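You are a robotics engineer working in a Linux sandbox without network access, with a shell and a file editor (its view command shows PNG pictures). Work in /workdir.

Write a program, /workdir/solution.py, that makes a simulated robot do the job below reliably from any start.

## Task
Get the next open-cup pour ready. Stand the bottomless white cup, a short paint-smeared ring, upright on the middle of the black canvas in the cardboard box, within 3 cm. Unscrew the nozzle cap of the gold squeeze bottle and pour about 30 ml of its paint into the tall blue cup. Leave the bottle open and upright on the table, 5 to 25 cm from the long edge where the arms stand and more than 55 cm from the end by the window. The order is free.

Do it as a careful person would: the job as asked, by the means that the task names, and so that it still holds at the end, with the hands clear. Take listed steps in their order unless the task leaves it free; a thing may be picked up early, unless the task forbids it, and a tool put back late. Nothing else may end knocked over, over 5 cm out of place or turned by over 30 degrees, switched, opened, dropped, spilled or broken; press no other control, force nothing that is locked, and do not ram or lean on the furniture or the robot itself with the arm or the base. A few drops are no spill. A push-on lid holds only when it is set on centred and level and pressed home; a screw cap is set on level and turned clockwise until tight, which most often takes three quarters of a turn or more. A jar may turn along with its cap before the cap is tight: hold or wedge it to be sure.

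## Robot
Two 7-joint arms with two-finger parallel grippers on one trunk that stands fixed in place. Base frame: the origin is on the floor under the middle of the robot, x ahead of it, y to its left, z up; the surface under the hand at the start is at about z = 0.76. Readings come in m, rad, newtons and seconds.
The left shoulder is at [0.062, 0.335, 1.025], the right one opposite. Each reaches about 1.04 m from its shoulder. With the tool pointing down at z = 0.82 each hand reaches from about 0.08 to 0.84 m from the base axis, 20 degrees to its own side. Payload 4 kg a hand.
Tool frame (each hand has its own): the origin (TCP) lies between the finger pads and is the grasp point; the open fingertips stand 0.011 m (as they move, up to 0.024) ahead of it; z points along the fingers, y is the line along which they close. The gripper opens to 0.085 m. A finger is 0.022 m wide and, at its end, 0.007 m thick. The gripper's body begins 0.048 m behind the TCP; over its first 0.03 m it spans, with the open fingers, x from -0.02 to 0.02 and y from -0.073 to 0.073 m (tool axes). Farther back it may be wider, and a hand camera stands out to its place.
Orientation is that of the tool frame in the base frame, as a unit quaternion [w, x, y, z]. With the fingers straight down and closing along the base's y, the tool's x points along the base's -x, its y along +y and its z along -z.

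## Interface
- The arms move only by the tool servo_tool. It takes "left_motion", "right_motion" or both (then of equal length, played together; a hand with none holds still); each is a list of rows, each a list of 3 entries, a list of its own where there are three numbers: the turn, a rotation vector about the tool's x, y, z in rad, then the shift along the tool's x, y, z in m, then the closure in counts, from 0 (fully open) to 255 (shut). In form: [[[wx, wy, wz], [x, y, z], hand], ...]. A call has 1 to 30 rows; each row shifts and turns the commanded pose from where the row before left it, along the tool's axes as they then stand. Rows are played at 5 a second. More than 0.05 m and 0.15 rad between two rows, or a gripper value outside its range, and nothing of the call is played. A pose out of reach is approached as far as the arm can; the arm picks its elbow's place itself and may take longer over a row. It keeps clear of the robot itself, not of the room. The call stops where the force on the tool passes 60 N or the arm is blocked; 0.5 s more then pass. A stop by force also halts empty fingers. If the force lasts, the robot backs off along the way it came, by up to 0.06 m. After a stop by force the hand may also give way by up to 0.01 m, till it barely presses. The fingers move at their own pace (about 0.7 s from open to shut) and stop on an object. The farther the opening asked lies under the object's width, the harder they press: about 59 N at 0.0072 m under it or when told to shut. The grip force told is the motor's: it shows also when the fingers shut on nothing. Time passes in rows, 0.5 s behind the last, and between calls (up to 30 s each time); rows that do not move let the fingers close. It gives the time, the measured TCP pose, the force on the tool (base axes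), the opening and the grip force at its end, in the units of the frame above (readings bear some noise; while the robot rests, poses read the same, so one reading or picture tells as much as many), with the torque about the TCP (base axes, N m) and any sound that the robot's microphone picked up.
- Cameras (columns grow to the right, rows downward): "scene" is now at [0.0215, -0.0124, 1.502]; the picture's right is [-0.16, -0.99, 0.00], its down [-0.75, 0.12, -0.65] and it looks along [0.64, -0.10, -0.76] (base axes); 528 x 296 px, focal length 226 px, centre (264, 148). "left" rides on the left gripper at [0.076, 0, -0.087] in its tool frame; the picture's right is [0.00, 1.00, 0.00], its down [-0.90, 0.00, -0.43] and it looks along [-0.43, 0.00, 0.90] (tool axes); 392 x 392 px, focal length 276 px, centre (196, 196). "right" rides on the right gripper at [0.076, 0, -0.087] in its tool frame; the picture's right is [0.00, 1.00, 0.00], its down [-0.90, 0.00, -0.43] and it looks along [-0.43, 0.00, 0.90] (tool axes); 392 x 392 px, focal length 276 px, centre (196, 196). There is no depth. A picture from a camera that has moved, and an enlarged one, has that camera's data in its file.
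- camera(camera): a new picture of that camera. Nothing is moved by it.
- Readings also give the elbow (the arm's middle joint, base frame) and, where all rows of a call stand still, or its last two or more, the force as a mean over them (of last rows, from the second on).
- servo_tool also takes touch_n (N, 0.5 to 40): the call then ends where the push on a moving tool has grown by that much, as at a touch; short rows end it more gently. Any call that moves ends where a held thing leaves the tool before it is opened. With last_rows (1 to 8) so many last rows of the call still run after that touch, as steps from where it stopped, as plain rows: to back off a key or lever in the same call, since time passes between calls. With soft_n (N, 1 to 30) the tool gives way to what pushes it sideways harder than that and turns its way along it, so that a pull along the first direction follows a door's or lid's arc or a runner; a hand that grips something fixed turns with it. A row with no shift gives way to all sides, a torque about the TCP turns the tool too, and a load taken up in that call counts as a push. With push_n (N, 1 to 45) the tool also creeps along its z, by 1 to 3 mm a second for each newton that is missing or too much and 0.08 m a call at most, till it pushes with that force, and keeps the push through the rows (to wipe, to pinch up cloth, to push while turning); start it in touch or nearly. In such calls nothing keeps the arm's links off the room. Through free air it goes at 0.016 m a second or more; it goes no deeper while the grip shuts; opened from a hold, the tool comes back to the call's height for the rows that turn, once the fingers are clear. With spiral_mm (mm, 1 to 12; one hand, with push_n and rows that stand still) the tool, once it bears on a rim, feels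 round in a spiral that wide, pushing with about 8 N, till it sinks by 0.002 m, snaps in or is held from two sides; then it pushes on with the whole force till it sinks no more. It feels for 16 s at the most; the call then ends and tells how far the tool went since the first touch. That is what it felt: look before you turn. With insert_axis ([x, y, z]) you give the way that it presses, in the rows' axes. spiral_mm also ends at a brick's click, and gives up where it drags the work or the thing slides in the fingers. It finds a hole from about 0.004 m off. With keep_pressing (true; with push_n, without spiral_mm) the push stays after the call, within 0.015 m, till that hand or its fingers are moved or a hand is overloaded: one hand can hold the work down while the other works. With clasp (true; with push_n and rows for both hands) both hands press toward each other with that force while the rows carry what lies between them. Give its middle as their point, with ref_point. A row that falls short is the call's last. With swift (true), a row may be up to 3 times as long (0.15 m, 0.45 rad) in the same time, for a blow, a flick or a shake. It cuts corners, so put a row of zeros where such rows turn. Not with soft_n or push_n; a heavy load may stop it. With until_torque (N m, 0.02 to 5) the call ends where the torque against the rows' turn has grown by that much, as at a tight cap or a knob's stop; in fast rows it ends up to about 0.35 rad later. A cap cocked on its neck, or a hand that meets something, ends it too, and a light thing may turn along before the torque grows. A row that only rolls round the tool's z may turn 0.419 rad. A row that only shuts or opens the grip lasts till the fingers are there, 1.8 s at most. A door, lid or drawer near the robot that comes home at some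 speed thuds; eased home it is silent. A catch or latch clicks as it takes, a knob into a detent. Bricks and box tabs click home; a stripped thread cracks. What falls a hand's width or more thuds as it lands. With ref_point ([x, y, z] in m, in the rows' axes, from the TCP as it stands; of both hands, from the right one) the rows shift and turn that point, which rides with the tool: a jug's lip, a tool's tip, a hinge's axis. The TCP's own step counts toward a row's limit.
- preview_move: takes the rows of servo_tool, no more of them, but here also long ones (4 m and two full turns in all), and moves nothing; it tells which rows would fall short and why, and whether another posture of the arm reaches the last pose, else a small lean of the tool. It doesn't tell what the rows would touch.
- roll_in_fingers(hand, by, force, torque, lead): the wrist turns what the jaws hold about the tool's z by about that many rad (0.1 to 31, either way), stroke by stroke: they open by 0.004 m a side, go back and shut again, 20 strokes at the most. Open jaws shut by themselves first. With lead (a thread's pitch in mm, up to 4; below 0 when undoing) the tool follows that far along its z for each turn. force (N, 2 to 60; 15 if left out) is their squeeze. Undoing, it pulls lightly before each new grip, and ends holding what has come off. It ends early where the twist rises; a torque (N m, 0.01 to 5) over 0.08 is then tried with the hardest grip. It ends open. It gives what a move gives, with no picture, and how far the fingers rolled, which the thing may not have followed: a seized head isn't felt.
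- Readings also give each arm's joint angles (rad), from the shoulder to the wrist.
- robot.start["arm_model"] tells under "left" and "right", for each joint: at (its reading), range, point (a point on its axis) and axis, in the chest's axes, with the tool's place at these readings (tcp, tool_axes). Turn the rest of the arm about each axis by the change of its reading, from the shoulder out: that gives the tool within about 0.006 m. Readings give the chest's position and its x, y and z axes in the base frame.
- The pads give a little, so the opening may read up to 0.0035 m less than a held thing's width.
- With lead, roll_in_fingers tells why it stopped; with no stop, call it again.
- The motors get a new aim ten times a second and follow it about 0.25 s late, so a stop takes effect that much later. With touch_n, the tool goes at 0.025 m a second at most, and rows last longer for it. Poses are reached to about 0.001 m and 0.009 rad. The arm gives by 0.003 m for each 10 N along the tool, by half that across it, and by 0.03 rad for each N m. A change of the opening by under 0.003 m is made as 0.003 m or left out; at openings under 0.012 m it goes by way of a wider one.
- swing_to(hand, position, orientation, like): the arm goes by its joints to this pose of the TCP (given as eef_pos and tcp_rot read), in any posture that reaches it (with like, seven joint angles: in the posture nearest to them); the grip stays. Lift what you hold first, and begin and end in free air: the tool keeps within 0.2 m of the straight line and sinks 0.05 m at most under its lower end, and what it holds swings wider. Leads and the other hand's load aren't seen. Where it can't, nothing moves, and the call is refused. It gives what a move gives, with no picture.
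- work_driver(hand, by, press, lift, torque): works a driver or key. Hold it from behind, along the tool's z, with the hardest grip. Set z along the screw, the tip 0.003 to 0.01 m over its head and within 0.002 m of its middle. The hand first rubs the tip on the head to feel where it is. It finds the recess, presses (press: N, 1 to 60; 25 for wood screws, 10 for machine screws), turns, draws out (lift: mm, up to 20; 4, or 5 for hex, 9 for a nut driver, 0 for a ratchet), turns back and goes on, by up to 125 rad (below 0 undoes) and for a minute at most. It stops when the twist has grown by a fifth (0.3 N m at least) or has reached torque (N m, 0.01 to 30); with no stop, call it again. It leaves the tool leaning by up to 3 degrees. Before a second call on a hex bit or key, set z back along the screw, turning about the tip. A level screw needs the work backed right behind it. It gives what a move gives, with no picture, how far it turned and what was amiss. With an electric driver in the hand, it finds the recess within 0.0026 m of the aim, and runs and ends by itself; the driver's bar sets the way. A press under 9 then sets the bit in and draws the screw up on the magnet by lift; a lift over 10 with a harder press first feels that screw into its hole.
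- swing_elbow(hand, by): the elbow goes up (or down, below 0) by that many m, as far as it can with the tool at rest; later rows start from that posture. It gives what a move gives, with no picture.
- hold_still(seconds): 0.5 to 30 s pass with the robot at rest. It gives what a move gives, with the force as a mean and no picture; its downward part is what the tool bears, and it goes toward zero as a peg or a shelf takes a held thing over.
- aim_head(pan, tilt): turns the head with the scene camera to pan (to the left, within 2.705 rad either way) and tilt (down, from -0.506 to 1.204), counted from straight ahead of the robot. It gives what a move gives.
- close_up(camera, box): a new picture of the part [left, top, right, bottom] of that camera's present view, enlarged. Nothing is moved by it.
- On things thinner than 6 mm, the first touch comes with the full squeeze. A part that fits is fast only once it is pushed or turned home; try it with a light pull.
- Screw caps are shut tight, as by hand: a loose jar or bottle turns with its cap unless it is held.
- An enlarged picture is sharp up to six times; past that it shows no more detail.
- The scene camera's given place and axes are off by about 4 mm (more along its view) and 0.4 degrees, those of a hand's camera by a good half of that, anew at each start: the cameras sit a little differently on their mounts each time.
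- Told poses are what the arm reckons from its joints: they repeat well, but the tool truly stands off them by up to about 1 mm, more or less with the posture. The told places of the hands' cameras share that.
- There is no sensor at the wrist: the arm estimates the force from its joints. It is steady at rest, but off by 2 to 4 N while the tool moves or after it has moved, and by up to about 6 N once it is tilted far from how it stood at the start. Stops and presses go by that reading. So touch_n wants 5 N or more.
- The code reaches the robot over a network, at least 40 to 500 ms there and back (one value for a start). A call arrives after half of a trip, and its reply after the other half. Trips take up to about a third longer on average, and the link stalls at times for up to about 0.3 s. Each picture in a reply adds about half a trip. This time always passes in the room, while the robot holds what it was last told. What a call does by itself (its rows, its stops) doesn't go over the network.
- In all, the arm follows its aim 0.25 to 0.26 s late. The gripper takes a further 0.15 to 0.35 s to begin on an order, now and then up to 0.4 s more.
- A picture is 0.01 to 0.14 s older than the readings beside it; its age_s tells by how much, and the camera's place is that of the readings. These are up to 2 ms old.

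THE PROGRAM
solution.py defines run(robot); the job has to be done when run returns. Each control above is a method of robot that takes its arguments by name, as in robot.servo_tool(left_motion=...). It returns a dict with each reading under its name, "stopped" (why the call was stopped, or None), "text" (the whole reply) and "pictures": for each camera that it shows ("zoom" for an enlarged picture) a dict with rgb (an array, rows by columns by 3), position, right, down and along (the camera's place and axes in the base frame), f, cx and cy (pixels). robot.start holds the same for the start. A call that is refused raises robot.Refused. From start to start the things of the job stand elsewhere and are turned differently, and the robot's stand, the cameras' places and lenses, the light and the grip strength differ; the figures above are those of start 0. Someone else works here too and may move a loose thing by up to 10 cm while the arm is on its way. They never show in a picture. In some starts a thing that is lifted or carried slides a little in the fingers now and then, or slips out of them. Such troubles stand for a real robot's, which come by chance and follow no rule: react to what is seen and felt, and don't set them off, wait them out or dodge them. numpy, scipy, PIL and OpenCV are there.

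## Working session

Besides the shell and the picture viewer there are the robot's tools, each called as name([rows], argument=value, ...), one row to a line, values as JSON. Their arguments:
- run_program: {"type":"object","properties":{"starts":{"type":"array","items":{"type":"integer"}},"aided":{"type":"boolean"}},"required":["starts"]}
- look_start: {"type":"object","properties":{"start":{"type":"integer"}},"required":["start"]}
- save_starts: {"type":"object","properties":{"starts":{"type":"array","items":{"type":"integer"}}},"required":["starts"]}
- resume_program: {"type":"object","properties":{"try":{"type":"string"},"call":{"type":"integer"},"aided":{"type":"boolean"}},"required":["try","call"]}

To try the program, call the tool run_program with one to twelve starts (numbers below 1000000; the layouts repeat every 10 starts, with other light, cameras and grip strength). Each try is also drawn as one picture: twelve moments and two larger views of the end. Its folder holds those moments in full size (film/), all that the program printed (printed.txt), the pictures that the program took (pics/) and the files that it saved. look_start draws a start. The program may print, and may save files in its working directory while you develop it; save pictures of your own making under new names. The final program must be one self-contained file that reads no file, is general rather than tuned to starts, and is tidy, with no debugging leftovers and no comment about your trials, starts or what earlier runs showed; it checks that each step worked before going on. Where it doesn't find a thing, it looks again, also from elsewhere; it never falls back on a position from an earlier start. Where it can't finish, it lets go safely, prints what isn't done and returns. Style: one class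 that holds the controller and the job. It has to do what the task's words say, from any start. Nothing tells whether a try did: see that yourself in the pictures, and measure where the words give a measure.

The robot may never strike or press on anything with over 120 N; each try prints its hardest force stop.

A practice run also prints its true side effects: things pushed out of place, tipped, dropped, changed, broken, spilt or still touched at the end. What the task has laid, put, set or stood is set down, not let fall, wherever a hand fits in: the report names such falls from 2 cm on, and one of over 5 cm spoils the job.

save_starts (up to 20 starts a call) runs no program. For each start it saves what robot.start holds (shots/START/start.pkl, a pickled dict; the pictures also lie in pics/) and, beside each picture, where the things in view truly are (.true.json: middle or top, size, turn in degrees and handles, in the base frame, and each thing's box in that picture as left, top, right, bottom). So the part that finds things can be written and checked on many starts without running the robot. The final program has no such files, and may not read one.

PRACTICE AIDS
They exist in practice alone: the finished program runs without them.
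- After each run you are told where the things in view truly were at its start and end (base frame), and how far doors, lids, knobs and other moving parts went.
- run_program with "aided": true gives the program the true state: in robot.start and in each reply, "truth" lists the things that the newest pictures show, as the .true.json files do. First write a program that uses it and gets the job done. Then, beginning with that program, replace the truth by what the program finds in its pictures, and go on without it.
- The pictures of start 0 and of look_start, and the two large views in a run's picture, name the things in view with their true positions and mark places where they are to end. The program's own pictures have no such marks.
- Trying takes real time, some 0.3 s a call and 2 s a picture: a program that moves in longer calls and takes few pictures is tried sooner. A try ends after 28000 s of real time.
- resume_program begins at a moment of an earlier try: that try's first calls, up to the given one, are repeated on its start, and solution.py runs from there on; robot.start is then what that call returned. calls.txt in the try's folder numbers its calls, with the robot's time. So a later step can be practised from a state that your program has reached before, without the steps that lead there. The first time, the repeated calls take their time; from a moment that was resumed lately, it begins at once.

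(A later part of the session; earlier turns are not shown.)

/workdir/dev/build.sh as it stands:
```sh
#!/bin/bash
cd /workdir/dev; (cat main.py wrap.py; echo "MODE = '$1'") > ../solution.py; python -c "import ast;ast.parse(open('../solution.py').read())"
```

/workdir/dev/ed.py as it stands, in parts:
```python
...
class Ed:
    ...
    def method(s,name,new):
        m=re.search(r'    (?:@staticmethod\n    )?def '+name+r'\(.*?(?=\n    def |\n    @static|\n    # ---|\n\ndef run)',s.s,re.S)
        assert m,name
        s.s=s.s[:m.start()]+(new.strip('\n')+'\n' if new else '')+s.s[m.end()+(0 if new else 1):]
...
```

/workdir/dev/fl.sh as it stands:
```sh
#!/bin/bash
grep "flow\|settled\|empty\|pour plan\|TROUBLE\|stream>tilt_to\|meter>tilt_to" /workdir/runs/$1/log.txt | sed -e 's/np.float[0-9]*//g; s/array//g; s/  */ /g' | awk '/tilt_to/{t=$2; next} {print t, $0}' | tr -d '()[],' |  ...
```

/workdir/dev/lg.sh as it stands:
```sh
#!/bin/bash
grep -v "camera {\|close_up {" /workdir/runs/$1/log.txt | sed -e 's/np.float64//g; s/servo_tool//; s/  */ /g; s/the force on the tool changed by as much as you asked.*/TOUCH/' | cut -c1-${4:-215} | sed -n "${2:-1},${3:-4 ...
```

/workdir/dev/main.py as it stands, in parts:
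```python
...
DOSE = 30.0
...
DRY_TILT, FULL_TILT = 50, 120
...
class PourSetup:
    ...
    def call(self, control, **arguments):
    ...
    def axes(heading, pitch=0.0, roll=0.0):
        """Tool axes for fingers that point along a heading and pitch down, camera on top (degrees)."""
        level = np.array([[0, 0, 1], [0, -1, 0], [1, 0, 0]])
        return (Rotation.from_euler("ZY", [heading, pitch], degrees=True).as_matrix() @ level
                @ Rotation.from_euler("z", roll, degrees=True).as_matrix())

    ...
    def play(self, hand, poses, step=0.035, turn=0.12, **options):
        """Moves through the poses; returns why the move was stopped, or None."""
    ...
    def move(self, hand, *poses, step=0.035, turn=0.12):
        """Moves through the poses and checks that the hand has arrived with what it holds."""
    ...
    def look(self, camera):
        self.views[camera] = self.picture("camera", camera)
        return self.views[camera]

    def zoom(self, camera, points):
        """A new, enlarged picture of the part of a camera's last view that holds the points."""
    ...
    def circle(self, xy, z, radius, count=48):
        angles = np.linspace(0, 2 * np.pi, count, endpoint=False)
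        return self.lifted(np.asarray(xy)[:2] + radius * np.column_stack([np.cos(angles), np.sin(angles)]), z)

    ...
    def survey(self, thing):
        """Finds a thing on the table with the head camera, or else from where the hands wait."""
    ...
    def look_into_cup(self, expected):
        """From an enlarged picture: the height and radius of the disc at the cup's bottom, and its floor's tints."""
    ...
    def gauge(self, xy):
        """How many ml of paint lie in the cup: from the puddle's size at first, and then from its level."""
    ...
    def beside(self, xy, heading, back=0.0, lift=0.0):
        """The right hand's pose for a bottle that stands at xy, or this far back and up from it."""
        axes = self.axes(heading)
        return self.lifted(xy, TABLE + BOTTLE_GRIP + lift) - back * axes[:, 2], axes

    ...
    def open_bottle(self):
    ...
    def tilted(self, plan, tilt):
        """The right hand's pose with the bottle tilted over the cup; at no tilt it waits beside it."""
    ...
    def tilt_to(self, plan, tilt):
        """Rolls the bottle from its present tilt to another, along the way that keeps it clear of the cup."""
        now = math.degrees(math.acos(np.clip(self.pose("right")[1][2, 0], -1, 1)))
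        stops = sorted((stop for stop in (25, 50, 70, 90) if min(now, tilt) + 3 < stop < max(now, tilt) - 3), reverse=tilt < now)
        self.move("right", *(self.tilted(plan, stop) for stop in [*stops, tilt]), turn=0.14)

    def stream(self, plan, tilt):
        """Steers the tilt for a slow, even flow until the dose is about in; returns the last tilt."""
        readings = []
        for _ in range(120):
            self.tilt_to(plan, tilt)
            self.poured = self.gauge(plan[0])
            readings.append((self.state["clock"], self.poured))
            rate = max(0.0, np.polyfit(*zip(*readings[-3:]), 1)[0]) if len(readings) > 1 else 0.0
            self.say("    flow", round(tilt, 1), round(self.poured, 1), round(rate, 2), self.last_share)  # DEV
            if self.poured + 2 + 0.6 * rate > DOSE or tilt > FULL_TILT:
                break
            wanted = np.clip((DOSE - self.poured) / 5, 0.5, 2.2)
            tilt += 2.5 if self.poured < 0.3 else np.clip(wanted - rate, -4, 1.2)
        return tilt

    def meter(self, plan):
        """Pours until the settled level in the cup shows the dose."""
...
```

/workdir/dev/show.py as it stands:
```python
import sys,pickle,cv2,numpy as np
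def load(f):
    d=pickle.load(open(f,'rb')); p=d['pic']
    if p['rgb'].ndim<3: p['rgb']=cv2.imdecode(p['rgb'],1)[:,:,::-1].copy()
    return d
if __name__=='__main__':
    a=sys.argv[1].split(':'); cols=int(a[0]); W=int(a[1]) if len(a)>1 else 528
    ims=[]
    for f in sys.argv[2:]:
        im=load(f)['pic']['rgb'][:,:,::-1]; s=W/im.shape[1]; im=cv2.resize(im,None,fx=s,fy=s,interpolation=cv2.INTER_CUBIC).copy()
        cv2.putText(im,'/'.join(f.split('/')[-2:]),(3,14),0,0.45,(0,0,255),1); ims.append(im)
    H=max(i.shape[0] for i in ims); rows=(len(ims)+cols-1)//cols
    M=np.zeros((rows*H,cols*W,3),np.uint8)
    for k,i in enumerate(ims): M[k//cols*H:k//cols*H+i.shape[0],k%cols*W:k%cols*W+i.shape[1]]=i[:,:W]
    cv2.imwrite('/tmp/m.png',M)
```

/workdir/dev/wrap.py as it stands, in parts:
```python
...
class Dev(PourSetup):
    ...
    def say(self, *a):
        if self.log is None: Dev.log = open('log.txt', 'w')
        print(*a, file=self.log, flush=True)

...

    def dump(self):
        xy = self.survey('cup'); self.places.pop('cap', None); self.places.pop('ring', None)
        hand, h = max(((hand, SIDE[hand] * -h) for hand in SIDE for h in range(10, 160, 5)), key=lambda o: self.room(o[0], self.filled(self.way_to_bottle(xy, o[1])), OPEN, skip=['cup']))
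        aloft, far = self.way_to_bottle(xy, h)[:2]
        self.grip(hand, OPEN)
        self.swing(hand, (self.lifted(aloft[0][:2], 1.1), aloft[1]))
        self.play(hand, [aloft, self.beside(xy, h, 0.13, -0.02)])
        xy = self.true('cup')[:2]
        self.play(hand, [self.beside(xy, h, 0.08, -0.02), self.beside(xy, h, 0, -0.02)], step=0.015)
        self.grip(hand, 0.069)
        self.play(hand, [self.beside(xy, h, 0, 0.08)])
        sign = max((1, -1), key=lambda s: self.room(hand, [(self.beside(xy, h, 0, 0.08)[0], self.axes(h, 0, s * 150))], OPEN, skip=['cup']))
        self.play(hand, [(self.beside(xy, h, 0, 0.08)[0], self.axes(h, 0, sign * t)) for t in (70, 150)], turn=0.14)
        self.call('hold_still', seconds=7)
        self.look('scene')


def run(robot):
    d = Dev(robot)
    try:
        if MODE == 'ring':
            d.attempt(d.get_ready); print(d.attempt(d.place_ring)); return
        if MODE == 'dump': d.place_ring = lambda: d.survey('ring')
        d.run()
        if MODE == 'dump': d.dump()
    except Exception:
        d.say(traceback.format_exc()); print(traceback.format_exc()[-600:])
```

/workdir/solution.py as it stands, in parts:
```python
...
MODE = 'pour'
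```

```bash
cd /workdir/dev; ./lg.sh 019_start50 18 52 200; for s in 98; do echo == $s; ./fl.sh 019_start$s | grep -v "flow [0-9.]* 0.0 0.0"; done; for f in ../runs/019_*/log.txt; do echo $f $(grep "seat" $f | grep -v check_seat | tr -d '[]' | awk '{printf "%d ", $4*1000}') cap $(grep "put_aside>set_down servo" $f | tail -1 | tr -d '[],' | awk '{print $8}'); done
```

```text
17 35.0 place_ring>pick_ring>grip left [0.3567, 0.4139, 1.1003] q [-0.91 0.2 0.04 1.79 2.47 -1.68 -0.86] el 1.4371 F [0.4, 0.6, -1.1] op 0.0853 0.0 
18 37.1 place_ring>pick_ring>move left [0.3573, 0.4142, 0.8655] q [-0.94 0.64 0.01 2.11 2.37 -1.1 -0.35] el 1.362 F [-3.4, -0.1, 0.4] op 0.0853 0.0 
 spot ring [0.3842 0.3304] [0.9] err [-1.7658 1.3912] true [0.386 0.329 0.779]
20 38.5 place_ring>pick_ring>move left [0.3639, 0.3843, 0.8335] q [-0.89 0.7 -0.02 2.17 2.28 -0.97 -0.29] el 1.3459 F [0.2, 0.0, -0.6] op 0.0853 0.1 
 spot ring [0.3841 0.3304] [0.9] err [-1.855 1.3762] true [0.386 0.329 0.779]
22 39.8 pick_ring>take_ring>move left [0.3649, 0.3842, 0.8339] q [-0.9 0.71 -0.03 2.18 2.27 -0.97 -0.27] el 1.3449 F [-0.3, -0.2, -1.4] op 0.0853 0.0 
23 43.2 place_ring>pick_ring>take_ring left [0.3836, 0.3344, 0.787] q [-0.83 0.84 -0.12 2.25 2.05 -0.78 -0.12] el 1.3051 F [-1.9, 0.5, 0.2] op 0.0853 0.0 
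24 45.4 take_ring>take>grip left [0.3835, 0.3345, 0.7872] q [-0.83 0.84 -0.12 2.25 2.05 -0.78 -0.12] el 1.3061 F [-1.9, 0.3, -0.3] op 0.0525 22.1 
25 46.3 take_ring>take>grip left [0.3834, 0.3344, 0.7872] q [-0.83 0.84 -0.12 2.25 2.05 -0.78 -0.12] el 1.3061 F [-2.0, 0.3, -0.2] op 0.0525 22.6 
26 48.5 place_ring>pick_ring>move left [0.3832, 0.3345, 0.8496] q [-0.8 0.65 -0.09 2.25 2.16 -0.9 -0.31] el 1.3609 F [-1.1, -0.8, -1.2] op 0.0481 0.3 REL -42 1 59 stopped in row 6 (left hand): the hel
TROUBLE the ring slipped out of the fingers
30 50.9 park>grip left [0.3831, 0.3344, 0.8494] q [-0.8 0.65 -0.09 2.25 2.16 -0.9 -0.31] el 1.3609 F [-1.0, -0.8, -1.2] op 0.0749 0.0 
31 53.1 park>lift_clear>move left [0.3818, 0.3347, 1.1208] q [-0.76 0.08 -0.02 1.86 2.39 -1.58 -1.04] el 1.4439 F [-1.6, 0.5, -1.4] op 0.0749 0.1 
32 54.9 park>swing swing_to left [0.3799, 0.4604, 1.1502] q [-0.98 0.33 0.04 1.55 2.39 -1.89 -0.91] el 1.423 F [-2.2, -0.7, -0.8] op 0.0749 0.0 
 spot ring [0.393 0.3164] [0.9] err [ 5.0067 -3.6239] true [0.388 0.32 0.779]
 spot ring [0.3912 0.3158] [0.91] err [ 3.1776 -4.2419] true [0.388 0.32 0.779]
 spot cup [0.4426 0.0264] [0.9] err [ 2.5996 -2.5796] true [0.44 0.029 0.815]
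 spot bottle [ 0.4429 -0.1664] [0.82] err [ 5.93 -3.3552] true [ 0.437 -0.163 0.839]
 choose take the ring [((0.065), 0.001)] -70 of 13
36 57.7 place_ring>pick_ring>swing swing_to left [0.3588, 0.4039, 1.1003] q [-0.91 0.18 0.02 1.82 2.46 -1.66 -0.87] el 1.4381 F [-1.9, -0.8, 0.4] op 0.0749 0.0 
37 59.0 place_ring>pick_ring>grip left [0.3589, 0.4041, 1.1003] q [-0.91 0.19 0.02 1.81 2.46 -1.66 -0.87] el 1.4381 F [-1.9, -0.9, 0.3] op 0.0848 0.0 
38 61.1 place_ring>pick_ring>move left [0.3582, 0.4035, 0.8666] q [-0.91 0.63 0.03 2.13 2.35 -1.09 -0.35] el 1.3652 F [-2.3, -0.4, 1.6] op 0.0853 0.1 
 spot ring [0.387 0.3215] [0.9] err [-1.0227 1.5233] true [0.388 0.32 0.779]
40 62.6 place_ring>pick_ring>move left [0.3672, 0.3757, 0.833] q [-0.88 0.7 -0.04 2.19 2.25 -0.95 -0.27] el 1.3459 F [-1.0, 0.0, -1.0] op 0.0848 0.1 
 spot ring [0.3865 0.321 ] [0.9] err [-1.5282 1.0421] true [0.388 0.32 0.779]
42 63.8 pick_ring>take_ring>move left [0.3676, 0.3748, 0.8332] q [-0.88 0.7 -0.03 2.2 2.25 -0.95 -0.27] el 1.3471 F [-1.0, 0.1, -1.5] op 0.0848 0.0 
43 67.3 place_ring>pick_ring>take_ring left [0.3846, 0.325, 0.7867] q [-0.81 0.84 -0.13 2.26 2.02 -0.77 -0.11] el 1.3051 F [-1.7, -0.6, 0.3] op 0.0848 0.1 
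 MOVED bottomless plastic cup [0.388, 0.32, 0.779] -> [0.387, 0.317, 0.78] tilt 0
44 68.8 take_ring>take>grip left [0.3843, 0.3253, 0.787] q [-0.8 0.84 -0.13 2.26 2.03 -0.77 -0.13] el 1.3062 F [-1.4, -1.0, 0.7] op 0.0525 20.4 
45 69.7 take_ring>take>grip left [0.3843, 0.3253, 0.787] q [-0.8 0.84 -0.13 2.26 2.03 -0.77 -0.13] el 1.3062 F [-1.2, -1.0, 0.7] op 0.0525 20.6 
46 71.6 place_ring>pick_ring>move left [0.384, 0.3253, 0.85] q [-0.78 0.64 -0.09 2.26 2.15 -0.9 -0.33] el 1.362 F [-0.9, 0.1, -1.7] op 0.0525 19.9 REL 1 -0 11 
47 74.0 place_ring>pick_ring>move left [0.3837, 0.3265, 1.1197] q [-0.74 0.08 -0.02 1.88 2.37 -1.57 -1.04] el 1.444 F [-1.9, -0.5, -3.0] op 0.0525 20.0 REL 0 -0 12 
48 ['place_ring', 'swing'] REFUSED swing_to was refused: it found no way there; nothing moved
49 78.7 place_ring>swing>swing swing_to left [0.6846, 0.2871, 1.2933] q [-0.24 0.12 -0.04 1.83 1.19 -0.61 -0.53] el 1.442 F [-3.1, -3.0, -2.2] op 0.0525 18.8 REL -1 0 12 
50 ['place_ring', 'swing', 'swing'] REFUSED swing_to was refused: it found no way there; nothing moved
== 98
  pour plan 120 1 120
  empty 0.761 0.0296 0.2493 -0.09 -0.21 44.73 1.0 761.04 29.61 0.43 1.0
233.7  flow 92.5 2.3 0.68 -0.06 -0.19 44.72 0.78 761.73 29.42 0.4  1.0
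235.4  flow 93.7 7.3 2.13 -0.07 -0.16 44.7 0.76 759.33 30.6  1.29 0.79
237.2  flow 93.8 13.1 3.08 -0.05 -0.15 44.7 0.76 766.47 30.06 1.68 0.75
238.8  flow 92.9 15.1 2.34 -0.07 -0.17 44.72 0.79 770.18 29.66 1.39 0.8
240.6  flow 92.7 16.0 0.85 -0.07 -0.19 44.7 0.75 767.66 30.58 0.91 0.79
242.3  flow 93.9 16.0 0.25 -0.05 -0.17 44.7 0.76 766.01 30.9  0.86 0.79
243.9  flow 95.1 19.2 0.95 -0.07 -0.15 44.71 0.76 768.99 30.61 0.68 0.98
245.7  flow 96.3 19.7 1.08 -0.07 -0.17 44.71 0.76 769.11 30.68 0.52 1.0
247.4  flow 97.3 23.7 1.29 -0.06 -0.16 44.7 0.75 770.54 30.8  0.38 0.95
249.2  flow 97.3 26.7 1.98 -0.04 -0.15 44.7 0.76 771.47 31.25 0.35 0.95
250.9  flow 96.0 29.5 1.65 -0.07 -0.17 44.7 0.76 772.41 31.37 0.45 0.95
253.6  settled 35.6 -0.08 -0.16 44.71 0.89 774.42 31.51 0.32 1.0
../runs/019_start50/log.txt 1 1 1 1 1 0 1 2 cap 0.7891
../runs/019_start52/log.txt -2 -2 -2 -2 -2 -2 -1 -1 cap 0.7837
../runs/019_start85/log.txt -2 -2 -1 1 1 1 0 1 1 1 cap 0.7832
../runs/019_start87/log.txt 0 0 0 0 0 0 0 1 cap 0.7836
../runs/019_start92/log.txt -2 -1 -1 -1 -1 -1 0 -1 cap 0.7842
../runs/019_start93/log.txt 2 2 2 2 2 1 2 2 cap 0.7832
../runs/019_start94/log.txt -3 27 -4 -3 -3 -3 -2 -2 -2 -2 cap 0.7923
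../runs/019_start95/log.txt 3 3 2 3 3 3 2 4 3 3 cap 0.7845
../runs/019_start96/log.txt 0 0 0 0 0 1 0 0 cap 0.7833
../runs/019_start97/log.txt 0 1 1 1 1 0 1 2 cap 0.785
../runs/019_start98/log.txt 0 0 0 0 0 1 1 0 cap 0.784
../runs/019_start99/log.txt 0 1 1 2 2 2 1 2 2 2 cap 0.7837
```

```bash
cd /workdir/dev; cat > flowfit.py <<'E'
import glob,re,numpy as np,sys
from scipy.optimize import least_squares
np.set_printoptions(precision=2,suppress=True,linewidth=220)
runs=[]
for f in sorted(glob.glob('../runs/01[679]_*/log.txt')):
    ev=[];t=0;prev=0;men=0.7 if '016_' in f else 1.1
    for l in open(f):
        w=l.split()
        if w and w[0].isdigit() and len(w)>2:
            try: prev,t=t,float(w[1])
            except ValueError: continue
            if 'stream>tilt_to' in l: last=(prev,t)
            if 'meter>tilt_to' in l: ev.append(('back',prev,t))
        elif w and w[0]=='flow':
            v=float(w[2]); v-= (1.1-men)*2.87*(v>16.01)
            ev.append(('flow',last[0],last[1],float(w[1]),v))
        elif w and w[0]=='settled': ev.append(('set',t,float(w[1])-(1.1-men)*2.87))
    runs.append((f[8:19],ev))
def series(ev):
    kt,kv,obs=[],[],[]; cur=60
    for e in ev:
        if e[0]=='flow':
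            n=max(1,np.ceil(abs(e[3]-cur)/8)); s=e[2]-0.5-0.2*n+0.25
            kt+=[s,s+0.2*n]; kv+=[cur,e[3]]; cur=e[3]; obs.append((e[2]-0.05,e[4],0))
        elif e[0]=='back':
            s=e[2]-0.5-0.2*6+0.25; kt+=[s,s+1.2]; kv+=[cur,60]; cur=60
        else: obs.append((e[1],e[2],1))
    T=np.arange(kt[0],obs[-1][0]+0.2,0.05); return T,np.interp(T,kt,kv),np.array(obs)
S=[series(ev) for _,ev in runs]
def sim(T,TH,th0,k,c,p,tau,lag,hs):
    V=0;on=False;out=[];th=60;D=0
    for a in TH:
        th+=(a-th)*min(1,0.05/max(tau,0.05)); h=k*(th-th0)-V
        on=h>hs or (on and h>0)
        if on: V+=0.05*c*(max(h,0)/10)**p
        D+=(V-D)*min(1,0.05/max(lag,0.05)); out.append(D)
    return np.array(out)
def res1(s,th0,g):
    T,TH,o=s; m=TH>80; i=m.argmax(); v=np.interp(o[:,0],T[i:],sim(T[i:],TH[i:],th0,*g[:5],HS),left=0)
    pred=np.where((v<g[5])&(o[:,2]==0),v*16/g[5],np.maximum(v,16)); keep=o[:,0]>T[i]
    return ((pred-o[:,1])*np.where(o[:,2]==1,2,1))[keep]
if __name__=='__main__':
  for HS in (0.0,):
    def res(x): return np.concatenate([res1(s,x[6+i],x[:6]) for i,s in enumerate(S)])
    x0=np.r_[3,3,1.5,0.5,0.3,14,[90]*len(S)]
    r=least_squares(res,x0,loss='soft_l1',diff_step=1e-3,max_nfev=25); print(HS,'k c p tau lag cover',r.x[:6],'rms',np.sqrt(np.mean(r.fun**2)).round(2)); print(r.x[6:])
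    for i in (6,7,14,20,26): print(runs[i][0],S[i][2][-14:,1],'\n   res',res1(S[i],r.x[6+i],r.x[:6])[-14:])
E
time python flowfit.py
```

```text
0.0 k c p tau lag cover [ 4.11  1.9   0.99  0.    0.86 12.18] rms 1.23
[90.09 90.91 89.07 91.47 88.98 89.6  90.56 91.08 90.06 89.35 89.95 88.59 89.56 89.86 89.3  88.34 88.23 87.93 87.37 88.77 91.31 87.38 91.11 91.34 88.18 90.11 88.14 90.4 ]
017_start70 [14.6 15.9 16.  16.  16.  16.  16.3 16.  16.  18.4 17.3 20.5 25.  28.7] 
   res [-5.16 -2.52 -1.07 -0.58 -0.46 -0.4  -0.36  0.    0.   -1.68  1.92  1.88  0.54  4.77]
017_start71 [13.4 16.  16.  16.9 17.3 22.8 26.5 26.7 26.2 26.3 25.1 27.3 30.  35.3] 
   res [ 0.54  0.    0.   -0.9   0.04 -3.37 -4.28 -3.44 -1.18 -0.44  2.52  2.37  2.32  1.73]
017_start78 [14.1 16.  16.  17.6 16.  18.9 19.2 22.6 25.8 26.7 27.3 26.8 28.8 36.2] 
   res [-0.14  0.    0.   -1.6   0.   -1.91 -0.48 -1.35 -1.71  2.    0.47  2.16  2.04 -3.32]
019_start92 [ 0.   0.3  4.3  7.1 10.9 13.6 15.2 16.  16.  16.  17.2 20.8 26.3 27.6] 
   res [ 0.06  0.76 -0.34  0.78  0.86  1.27  0.8   0.    0.    0.    0.54 -0.22 -2.97 -0.47]
019_start98 [ 0.   0.   2.3  7.3 13.1 15.1 16.  16.  19.2 19.7 23.7 26.7 29.5 35.6] 
   res [ 0.    0.11 -0.03 -0.15  0.09  0.9   0.    0.53 -1.07  1.14  0.3   0.92  0.81 -8.33]
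real	0m13.319s
user	0m14.837s
sys	0m0.072s
```

```bash
cd /workdir/dev; grep -B1 "flow\|settled" ../runs/019_start98/log.txt | grep close_up | tail -8 | awk '{print $1}' > /tmp/ids; python show.py 4:392 $(for i in $(cat /tmp/ids); do echo ../runs/019_start98/p$(printf %03d $i).pkl; done); for s in 92 93 94 95 96 97 99 85 87 50 52; do echo $s $(./fl.sh 019_start$s | awk '/empty/{z0=$(NF-3);r0=$(NF-2)} /flow/&&$4>15.9||/settled/{printf "%s%.1f/%.1f ", ($2=="settled"?"S":""), $(NF-3)-z0, $(NF-2)-r0}'); done
```

```text
92 7.7/0.2 6.5/0.7 6.3/0.9 7.2/1.1 8.6/1.1 11.3/1.0 S10.8/1.4
93 5.9/0.8 5.9/1.2 9.0/1.2 10.2/1.4 S11.1/1.8
94 6.3/0.5 6.1/0.8 7.5/0.8 8.8/1.1 8.4/1.5 9.7/1.5 9.8/1.5 10.3/1.7 10.6/1.7 11.4/1.6 S12.2/2.0
95 5.6/0.7 5.1/0.9 6.3/1.0 7.7/1.1 7.1/1.4 10.1/1.4 10.1/1.6 11.8/1.3 S12.0/1.8
96 6.8/0.6 7.7/1.1 9.2/1.3 9.8/1.5 11.0/1.2 S11.4/1.8
97 7.1/0.6 7.0/0.9 9.1/0.7 9.6/0.9 9.4/1.3 10.6/1.4 S11.4/1.6
99 4.1/1.1 5.5/1.0 6.9/1.0 7.4/1.4 10.1/1.3 10.0/1.6 10.4/1.5 9.7/1.6 10.7/1.4 11.1/1.5 S11.5/1.9
85 5.7/0.9 5.8/0.9 5.8/0.9 5.9/0.9 6.0/0.9 5.7/1.0 6.0/1.0 8.3/0.9 9.6/1.1 9.7/1.4 10.4/1.3 10.2/1.5 10.3/1.5 10.7/1.3 10.5/1.4 10.4/1.4 10.2/1.5 10.4/1.4 10.9/1.3 11.3/1.5 S11.7/1.9
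87 5.9/0.8 6.6/0.9 8.8/0.9 8.7/1.2 8.8/1.4 9.6/1.6 9.8/1.5 10.8/1.8 S12.0/1.9
50 6.6/0.8 8.8/0.9 8.8/1.3 9.9/1.5 10.2/1.5 9.7/1.6 9.6/1.6 11.9/1.4 S11.6/1.6
52 8.2/-0.1 6.4/0.6 5.3/0.9 5.8/0.9 6.2/1.0 6.5/1.1 9.5/1.0 11.4/1.1 S11.2/1.6
```

View /tmp/m.png

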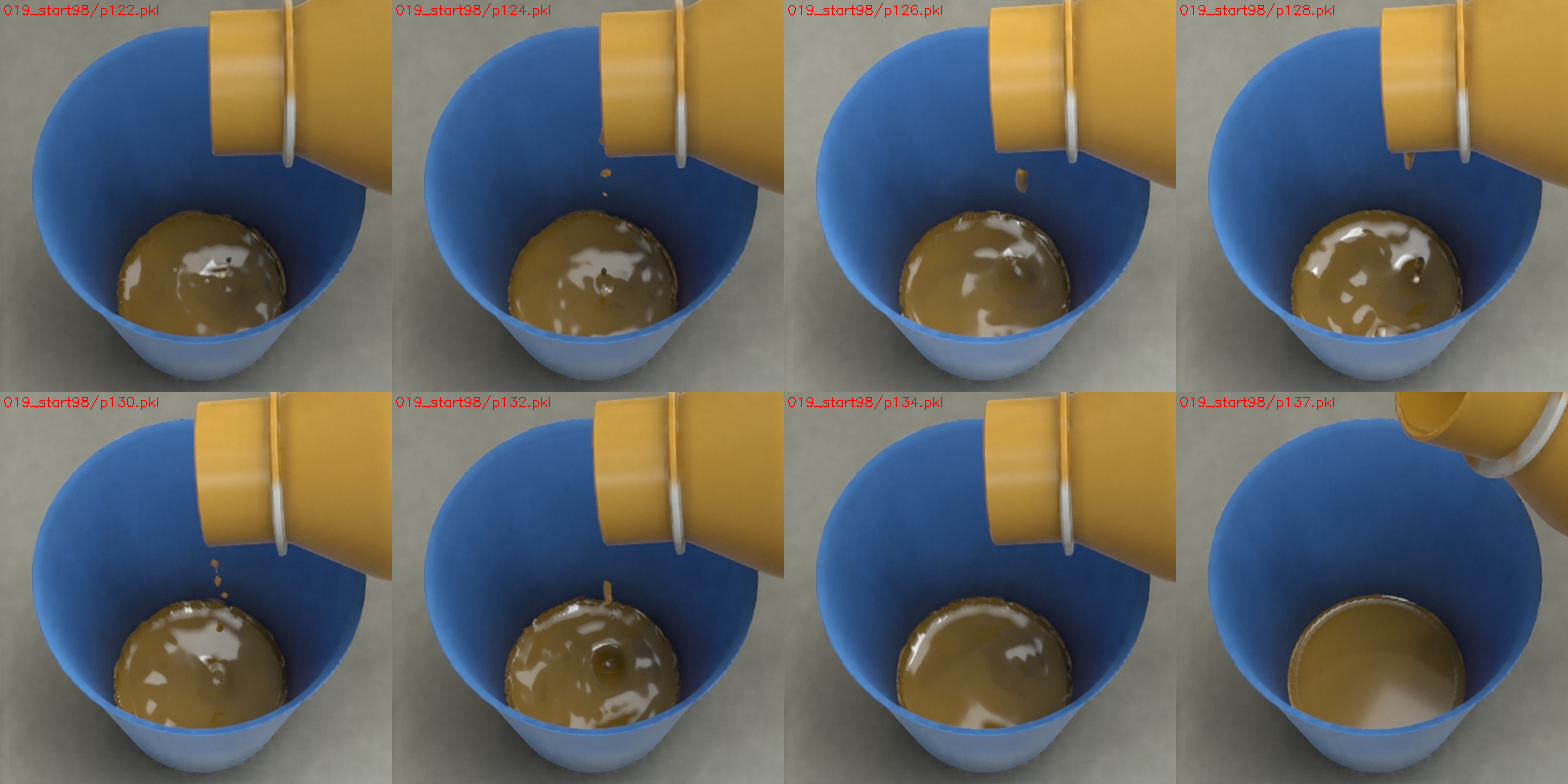

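```bash
cd /workdir/dev; cp main.py main_v5.py; ./e <<'E'
e.method('stream', '''    def stream(self, plan):
        """Steers the tilt for a slow, even flow until most of the dose is in."""
        readings = []
        while self.tilt < FULL_TILT and len(readings) < 120:
            self.tilt_to(plan, self.tilt)
            self.poured = self.gauge(plan[0])
            readings.append((self.state["clock"], self.poured))
            rate = max(0.0, np.polyfit(*zip(*readings[-3:]), 1)[0]) if len(readings) > 1 else 0.0
            self.say("    flow", round(self.tilt, 1), round(self.poured, 1), round(rate, 2), self.last_share)  # DEV
            if self.poured + 0.6 * rate > STREAM:
                break
            self.tilt += 2.5 if self.poured < 0.3 else np.clip(FLOW - rate, -2, 1.2)
        self.tilt_to(plan, REST_TILT)

    def dash(self, plan, amount):
        """Tips the bottle for somewhat less than this amount and takes it back, all in one move."""
        way = [self.tilted(plan, tilt) for tilt in np.linspace(REST_TILT, self.tilt, 6)]
        self.move("right", *way, *way[-1:] * min(round(3 * amount / FLOW), 15), *way[::-1], turn=0.14)
        self.tilt = min(self.tilt + 1, FULL_TILT)
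''')
e.method('meter', '''    def meter(self, plan):
        """Pours a stream, and then dashes until the settled level in the cup shows the dose."""
        if self.empty is None:
            disc, tints = self.look_into_cup(plan[0])
            if disc is None:
                raise RuntimeError("the floor of the cup is not seen")
            self.empty = np.r_[disc, np.median(tints)]
            self.say("    empty", self.empty, self.last_share)  # DEV
        if self.poured < STREAM - 3:
            self.stream(plan)
        for _ in range(10):
            self.call("hold_still", seconds=2.5)
            self.poured = self.gauge(plan[0])
            self.say("    settled", round(self.poured, 1), round(self.tilt, 1), self.last_share)  # DEV
            if self.poured > ENOUGH:
                return
            self.dash(plan, DOSE - self.poured)
        raise RuntimeError(f"only {self.poured:.0f} ml have come out")
''')
e.rep('''        if self.poured > DOSE - 3:
            return
        self.open_bottle()''', '''        if self.poured > ENOUGH:
            return
        self.open_bottle()''')
e.rep('DOSE = 30.0\n', 'DOSE, ENOUGH, STREAM, FLOW = 30.0, 28.7, 23.0, 2.0\n')
e.rep('amounts in ml, tilts in degrees', 'amounts in ml, the flow in ml a second, tilts in degrees')
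e.rep('DRY_TILT, FULL_TILT = 50, 120', 'DRY_TILT, REST_TILT, FULL_TILT = 50, 60, 120')
e.rep('        self.poured = 0.0\n', '        self.poured, self.tilt = 0.0, REST_TILT\n')
E
python - <<'E'
s=open('wrap.py').read()
a=s.index('    def stream(self'); b=s.index('    def dump(self')
s=s[:a]+s[b:]
s=s.replace("self.places.pop('cap', None); self.places.pop('ring', None)","self.places.pop('ring', None)")
s=s.replace("for t in (70, 150)], turn=0.14)\n        self.call('hold_still', seconds=7)","for t in (70, 160)], turn=0.14)\n        self.call('hold_still', seconds=15)\n        self.play(hand, [(self.beside(xy, h, 0, 0.08)[0], self.axes(h, 0, sign * t)) for t in (70, 0)], turn=0.14)\n        self.call('hold_still', seconds=3)\n        self.look('scene'); self.zoom('scene', self.circle(xy, 0.93, 0.09)); self.look(hand)")
s=s.replace("        if MODE == 'dump': d.place_ring = lambda: d.survey('ring')\n","")
open('wrap.py','w').write(s)
E
./build.sh dump; sed -i 's/awk .\/tilt_to/awk '"'"'\/tilt_to/' fl.sh; cat fl.sh | tail -1 | cut -c1-80
```

```text
grep "flow\|settled\|empty\|pour plan\|TROUBLE\|stream>tilt_to\|meter>tilt_to" /
```

run_program(starts=[98,71,78,22,23,25,29,46], aided=true)

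```text
start 98: the program ran to its end; ended at 358 s after 172 calls; force stops 0; side effects: spilled 28 ml or g; rinse cup was pushed out of place; rinse cup is still touched; something was spilt; picture: runs/020_start98/film.png
truly, at the start (base frame, m): bottomless plastic cup middle [0.406, 0.308, 0.779], turned 42.0 degrees; wet black canvas middle [0.867, -0.003, 0.827], turned -48.0 degrees; gold paint bottle middle [0.356, -0.217, 0.839], turned 89.0 degrees; blue rinsing cup middle [0.315, -0.016, 0.815], turned 110.0 degrees; table front edge top [0.355, -0.2, 0.76], turned -90.0 degrees; gold paint bottle nozzle cap middle [0.356, -0.217, 0.928], turned 89.0 degrees; black paint bottle nozzle cap middle [0.65, -0.531, 0.978], turned -105.0 degrees
truly, at the end (base frame, m): bottomless plastic cup middle [0.869, -0.006, 0.868], turned 79.0 degrees; wet black canvas middle [0.868, -0.003, 0.827], turned -48.0 degrees; gold paint bottle middle [0.374, -0.123, 0.839], turned 104.0 degrees; blue rinsing cup middle [0.315, -0.018, 0.918], turned 110.0 degrees; table front edge top [0.355, -0.2, 0.76], turned -90.0 degrees; black paint bottle nozzle cap middle [0.65, -0.531, 0.978], turned -105.0 degrees; black paint bottle middle [0.65, -0.531, 0.864], turned -105.0 degrees; white mixing cup middle [0.6, -0.66, 0.808], turned -90.0 degrees
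truly, parts that move: paint spinner turns from 0 (shut) to 360 (open) degrees: -0 at the start, -0 to 0.2 on the way, 0.1 at the end
The blue cup holds about 29 ml.
The job is done.

start 71: the program ran to its end; ended at 386 s after 199 calls; force stops 0; side effects: spilled 30 ml or g; rinse cup was pushed out of place; rinse cup is still touched; something was spilt; picture: runs/020_start71/film.png
truly, at the start (base frame, m): bottomless plastic cup middle [0.442, 0.029, 0.779], turned 128.0 degrees; wet black canvas middle [0.917, -0.053, 0.827], turned -48.0 degrees; gold paint bottle middle [0.447, -0.452, 0.839], turned 21.0 degrees; blue rinsing cup middle [0.371, -0.135, 0.815], turned 165.0 degrees; table front edge top [0.405, -0.25, 0.76], turned -90.0 degrees; gold paint bottle nozzle cap middle [0.447, -0.452, 0.928], turned 21.0 degrees; cardboard splash box middle [0.897, -0.025, 0.871], turned -90.0 degrees
truly, at the end (base frame, m): bottomless plastic cup middle [0.916, -0.05, 0.868], turned -179.0 degrees; wet black canvas middle [0.917, -0.054, 0.827], turned -50.0 degrees; gold paint bottle middle [0.427, -0.241, 0.839], turned 44.0 degrees; blue rinsing cup middle [0.371, -0.137, 0.916], turned 165.0 degrees; table front edge top [0.405, -0.25, 0.76], turned -90.0 degrees; gold paint bottle nozzle cap middle [0.41, -0.017, 0.783], turned -34.0 degrees; black paint bottle nozzle cap middle [0.7, -0.609, 0.978], turned -105.0 degrees; black paint bottle middle [0.7, -0.609, 0.864], turned -105.0 degrees
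truly, parts that move: paint spinner turns from 0 (shut) to 360 (open) degrees: -0 at the start, -2 to -0 on the way, -2 at the end
The blue cup holds about 29 ml.
The job is done.

start 78: the program ran to its end; ended at 334 s after 185 calls; force stops 3, the hardest at 93 N; side effects: splash box is still touched; picture: runs/020_start78/film.png
truly, at the start (base frame, m): bottomless plastic cup middle [0.406, 0.308, 0.779], turned 42.0 degrees; wet black canvas middle [0.868, -0.003, 0.827], turned -48.0 degrees; gold paint bottle middle [0.356, -0.217, 0.839], turned 89.0 degrees; blue rinsing cup middle [0.315, -0.016, 0.815], turned 110.0 degrees; table front edge top [0.355, -0.2, 0.76], turned -90.0 degrees; gold paint bottle nozzle cap middle [0.356, -0.217, 0.928], turned 89.0 degrees; black paint bottle nozzle cap middle [0.65, -0.531, 0.978], turned -105.0 degrees
truly, at the end (base frame, m): bottomless plastic cup middle [0.865, 0.003, 0.868], turned 82.0 degrees; wet black canvas middle [0.867, -0.004, 0.827], turned -48.0 degrees; gold paint bottle middle [0.376, -0.121, 0.839], turned 104.0 degrees; blue rinsing cup middle [0.315, -0.016, 0.815], turned 110.0 degrees; table front edge top [0.355, -0.2, 0.76], turned -90.0 degrees; gold paint bottle nozzle cap middle [0.365, 0.16, 0.783], turned 29.0 degrees; black paint bottle nozzle cap middle [0.65, -0.531, 0.978], turned -105.0 degrees; black paint bottle middle [0.65, -0.531, 0.864], turned -105.0 degrees; white mixing cup middle [0.6, -0.66, 0.808], turned -90.0 degrees
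truly, parts that move: paint spinner turns from 0 (shut) to 360 (open) degrees: -0 at the start, -0.1 to -0 on the way, -0.1 at the end
The blue cup holds about 30 ml.
The job is done.

start 22: the program ran to its end; ended at 354 s after 180 calls; force stops 0; side effects: spilled 30 ml or g; rinse cup was pushed out of place; rinse cup is still touched; something was spilt; picture: runs/020_start22/film.png
truly, at the start (base frame, m): bottomless plastic cup middle [0.467, 0.422, 0.779], turned -176.0 degrees; wet black canvas middle [0.918, -0.003, 0.827], turned -48.0 degrees; gold paint bottle middle [0.458, -0.101, 0.839], turned 75.0 degrees; blue rinsing cup middle [0.322, 0.12, 0.815], turned -85.0 degrees; table front edge top [0.405, -0.2, 0.76], turned -90.0 degrees; gold paint bottle nozzle cap middle [0.458, -0.101, 0.928], turned 75.0 degrees; black paint bottle nozzle cap middle [0.7, -0.457, 0.978], turned -105.0 degrees
truly, at the end (base frame, m): bottomless plastic cup middle [0.92, -0.002, 0.868], turned -157.0 degrees; wet black canvas middle [0.918, -0.003, 0.827], turned -48.0 degrees; gold paint bottle middle [0.456, 0.099, 0.839], turned 84.0 degrees; blue rinsing cup middle [0.321, 0.121, 0.913], turned -85.0 degrees; gold paint bottle nozzle cap middle [0.416, 0.28, 0.783], turned 34.0 degrees
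truly, parts that move: paint spinner turns from 0 (shut) to 360 (open) degrees: -0 at the start, -0.1 to -0 on the way, -0.1 at the end
The blue cup holds about 29 ml.
The job is done.

start 23: the program ran to its end; ended at 293 s after 178 calls; force stops 0; side effects: spilled 28 ml or g; rinse cup was pushed out of place; rinse cup is still touched; something was spilt; picture: runs/020_start23/film.png
truly, at the start (base frame, m): bottomless plastic cup middle [0.384, 0.336, 0.779], turned 76.0 degrees; wet black canvas middle [0.918, 0.047, 0.827], turned -48.0 degrees; gold paint bottle middle [0.362, -0.232, 0.839], turned 98.0 degrees; blue rinsing cup middle [0.388, 0.067, 0.815], turned 172.0 degrees; table front edge top [0.405, -0.15, 0.76], turned -90.0 degrees; gold paint bottle nozzle cap middle [0.362, -0.232, 0.928], turned 98.0 degrees; black paint bottle middle [0.661, -0.45, 0.864], turned -105.0 degrees
truly, at the end (base frame, m): bottomless plastic cup middle [0.918, 0.05, 0.868], turned 118.0 degrees; wet black canvas middle [0.918, 0.047, 0.827], turned -48.0 degrees; gold paint bottle middle [0.366, -0.203, 0.839], turned 122.0 degrees; blue rinsing cup middle [0.388, 0.065, 0.915], turned 171.0 degrees; table front edge top [0.405, -0.15, 0.76], turned -90.0 degrees; gold paint bottle nozzle cap middle [0.414, -0.12, 0.783], turned 37.0 degrees; black paint bottle nozzle cap middle [0.661, -0.45, 0.978], turned -105.0 degrees; black paint bottle middle [0.661, -0.45, 0.864], turned -105.0 degrees; white mixing cup middle [0.65, -0.61, 0.808], turned -90.0 degrees
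truly, parts that move: paint spinner turns from 0 (shut) to 360 (open) degrees: -0 at the start, -0 to -0 on the way, 0 at the end
The blue cup holds about 29 ml.
The job is done.

start 25: the program ran to its end; ended at 402 s after 217 calls; force stops 0; side effects: spilled 29 ml or g; rinse cup was pushed out of place; rinse cup is still touched; something was spilt; picture: runs/020_start25/film.png
truly, at the start (base frame, m): bottomless plastic cup middle [0.288, 0.269, 0.779], turned -170.0 degrees; wet black canvas middle [0.867, -0.053, 0.827], turned -48.0 degrees; gold paint bottle middle [0.413, -0.493, 0.839], turned 146.0 degrees; blue rinsing cup middle [0.359, -0.11, 0.815], turned -48.0 degrees; table front edge top [0.355, -0.25, 0.76], turned -90.0 degrees; gold paint bottle nozzle cap middle [0.413, -0.493, 0.928], turned 146.0 degrees; cardboard splash box middle [0.847, -0.025, 0.871], turned -90.0 degrees; black paint bottle nozzle cap middle [0.692, -0.55, 0.978], turned -105.0 degrees; paint spinner middle [0.85, -0.05, 0.795], turned to -0.0 degrees (shut 0.0, open 360.0)
truly, at the end (base frame, m): bottomless plastic cup middle [0.865, -0.049, 0.868], turned -126.0 degrees; wet black canvas middle [0.867, -0.054, 0.827], turned -48.0 degrees; gold paint bottle middle [0.312, -0.196, 0.839], turned 171.0 degrees; blue rinsing cup middle [0.361, -0.112, 0.914], turned -48.0 degrees; table front edge top [0.355, -0.25, 0.76], turned -90.0 degrees; black paint bottle nozzle cap middle [0.692, -0.55, 0.978], turned -105.0 degrees; black paint bottle middle [0.692, -0.55, 0.864], turned -105.0 degrees
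truly, parts that move: paint spinner turns from 0 (shut) to 360 (open) degrees: -0 at the start, -0.6 to -0 on the way, -0.6 at the end
place_ring: the ring is no longer where it was
The blue cup holds about 29 ml.
The job is done.

start 29: the program ran to its end; ended at 418 s after 188 calls; force stops 0; side effects: spilled 30 ml or g; rinse cup was pushed out of place; rinse cup is still touched; something was spilt; picture: runs/020_start29/film.png
truly, at the start (base frame, m): bottomless plastic cup middle [0.463, 0.165, 0.779], turned 156.0 degrees; wet black canvas middle [0.868, 0.047, 0.827], turned -48.0 degrees; gold paint bottle middle [0.33, -0.369, 0.839], turned 70.0 degrees; blue rinsing cup middle [0.456, -0.128, 0.815], turned -1.0 degrees; table front edge top [0.355, -0.15, 0.76], turned -90.0 degrees; gold paint bottle nozzle cap middle [0.33, -0.369, 0.928], turned 70.0 degrees; black paint bottle nozzle cap middle [0.562, -0.45, 0.978], turned -105.0 degrees; black paint bottle middle [0.562, -0.45, 0.864], turned -105.0 degrees
truly, at the end (base frame, m): bottomless plastic cup middle [0.871, 0.05, 0.868], turned 116.0 degrees; wet black canvas middle [0.867, 0.046, 0.827], turned -49.0 degrees; gold paint bottle middle [0.318, -0.154, 0.839], turned 76.0 degrees; blue rinsing cup middle [0.457, -0.126, 0.914], turned 0.0 degrees; table front edge top [0.355, -0.15, 0.76], turned -90.0 degrees; gold paint bottle nozzle cap middle [0.329, -0.041, 0.783], turned 2.0 degrees; black paint bottle nozzle cap middle [0.562, -0.45, 0.978], turned -105.0 degrees; black paint bottle middle [0.562, -0.45, 0.864], turned -105.0 degrees; paint spinner middle [0.85, 0.05, 0.795], turned to -1.5 degrees (shut 0.0, open 360.0)
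truly, parts that move: paint spinner turns from 0 (shut) to 360 (open) degrees: -0 at the start, -1.5 to -0 on the way, -1.5 at the end
The blue cup holds about 29 ml.
The job is done.

start 46: the program ran to its end; ended at 341 s after 192 calls; force stops 0; side effects: spilled 30 ml or g; rinse cup was pushed out of place; rinse cup is still touched; something was spilt; picture: runs/020_start46/film.png
truly, at the start (base frame, m): bottomless plastic cup middle [0.449, 0.114, 0.779], turned -105.0 degrees; wet black canvas middle [0.868, 0.047, 0.827], turned -48.0 degrees; gold paint bottle middle [0.341, -0.166, 0.839], turned 20.0 degrees; blue rinsing cup middle [0.261, 0.194, 0.815], turned 112.0 degrees; table front edge top [0.355, -0.15, 0.76], turned -90.0 degrees; gold paint bottle nozzle cap middle [0.341, -0.166, 0.928], turned 20.0 degrees; black paint bottle nozzle cap middle [0.65, -0.494, 0.978], turned -105.0 degrees
truly, at the end (base frame, m): bottomless plastic cup middle [0.861, 0.049, 0.868], turned -133.0 degrees; wet black canvas middle [0.868, 0.047, 0.827], turned -48.0 degrees; gold paint bottle middle [0.405, 0.201, 0.839], turned 30.0 degrees; blue rinsing cup middle [0.26, 0.195, 0.914], turned 112.0 degrees; gold paint bottle nozzle cap middle [0.366, 0.399, 0.783], turned -31.0 degrees
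truly, parts that move: paint spinner turns from 0 (shut) to 360 (open) degrees: -0 at the start, -0.2 to -0 on the way, -0.2 at the end
place_ring: the ring is no longer where it was
The blue cup holds about 29 ml.
The job is done.
```

```bash
cd /workdir/dev; grep -n "stopped in row" ../runs/020_start78/log.txt | cut -c1-60; grep "dump" ../runs/020_start78/log.txt | cut -c1-190 | head -12; for s in 98 71 78 22 23 25 29 46; do echo $s $(grep "  flow\|  settled" ../runs/020_start$s/log.txt | awk '/flow/{l=$2":"$3"("$4")"} /settled/{if(l)printf "%s ",l; l=""; printf "S%s@%s ", $2,$3}'); done; python show.py 4:392 $(for s in 98 71 22 23; do ls ../runs/020_start$s/p*.pkl | tail -2; done)
```

```text
98:68 160.9 open_bottle>put_aside>set_down servo_tool left [
258:164 289.5 leave_bottle>stand_bottle>set_down servo_tool 
271:174 305.4 dump servo_tool left [0.413, 0.0294, 1.0021] q
272:175 307.0 dump servo_tool left [0.4126, 0.0282, 0.9821] 
274:177 309.7 dump servo_tool left [0.3699, 0.0073, 0.964] q
275:178 311.4 dump servo_tool left [0.3558, 0.0001, 0.9589] 
277:180 328.4 dump servo_tool left [0.3541, -0.002, 0.9611] 
172 300.3 dump>grip servo_tool left [0.3803, 0.4604, 1.15] q [-0.98  0.33  0.04  1.55  2.39 -1.89 -0.9 ] el 1.4231 F [2.7, -0.3, -0.5] op 0.0853 0.0   
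173 303.6 dump>swing swing_to left [0.415, 0.0298, 1.1002] q [-0.02  1.22 -0.87  0.89  2.54 -2.05 -1.28] el 1.1759 F [0.7, 0.4, -1.6] op 0.0853 0.1   
174 305.4 dump servo_tool left [0.413, 0.0294, 1.0021] q [-0.02  1.25 -0.8   0.96  2.72 -1.93 -1.05] el 1.16 F [2.5, -0.3, 0.0] op 0.0853 0.1  stopped in row 6 (left hand): the force on the 
175 307.0 dump servo_tool left [0.4126, 0.0282, 0.9821] q [-0.03  1.15 -0.76  1.05  2.81 -1.8  -0.96] el 1.2001 F [2.3, -0.9, -0.9] op 0.0853 0.0  stopped in row 5 (left hand): the force on 
176 308.3 dump>grip servo_tool left [0.4115, 0.0264, 0.9854] q [-0.03  1.19 -0.77  1.03  2.78 -1.83 -0.96] el 1.1849 F [1.1, -0.5, 1.4] op 0.0692 0.1   
177 309.7 dump servo_tool left [0.3699, 0.0073, 0.964] q [-0.02  1.2  -0.76  1.19  2.74 -1.71 -0.93] el 1.182 F [1.3, -0.8, -0.7] op 0.0692 0.0  stopped in row 4 (left hand): the force on th
178 311.4 dump servo_tool left [0.3558, 0.0001, 0.9589] q [-0.08  1.21 -0.85  1.29  2.77 -1.59 -0.47] el 1.1769 F [3.1, 0.0, -0.3] op 0.0692 0.0  stopped in row 5 (left hand): the arm was bl
179 327.2 dump hold_still {'seconds': 15}
180 328.4 dump servo_tool left [0.3541, -0.002, 0.9611] q [-0.08  1.21 -0.84  1.3   2.75 -1.58 -0.31] el 1.178 F [2.2, 0.0, -1.7] op 0.0692 0.1  stopped in row 3 (left hand): the arm was blo
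181 332.2 dump hold_still {'seconds': 3}
182 332.2 dump>look>picture camera {'camera': 'scene'}
183 332.2 dump>zoom>picture close_up {'camera': 'scene', 'box': [216, 160, 321, 218]}
98 96.7:22.9(1.9) S26.6@96.7 S28.2@97.7 S28.9@98.7
71 99.0:22.4(2.27) S26.1@99.0 S25.8@100.0 S25.3@101.0 S27.7@102.0 S27.7@103.0 S29.3@104.0
78 97.8:22.6(2.64) S27.8@97.8 S27.3@98.8 S28.0@99.8 S28.7@100.8 S30.4@101.8
22 100.4:25.5(1.22) S28.0@100.4 S27.9@101.4 S28.2@102.4 S29.3@103.4
23 98.6:23.6(3.69) S28.7@98.6 S29.0@99.6
25 101.1:22.7(1.63) S27.2@101.1 S27.3@102.1 S27.4@103.1 S28.7@104.1 S28.3@105.1 S29.0@106.1
29 96.5:24.6(1.46) S28.2@96.5 S28.4@97.5 S26.8@98.5 S29.1@99.5
46 98.9:21.7(3.15) S28.6@98.9 S29.3@99.9
```

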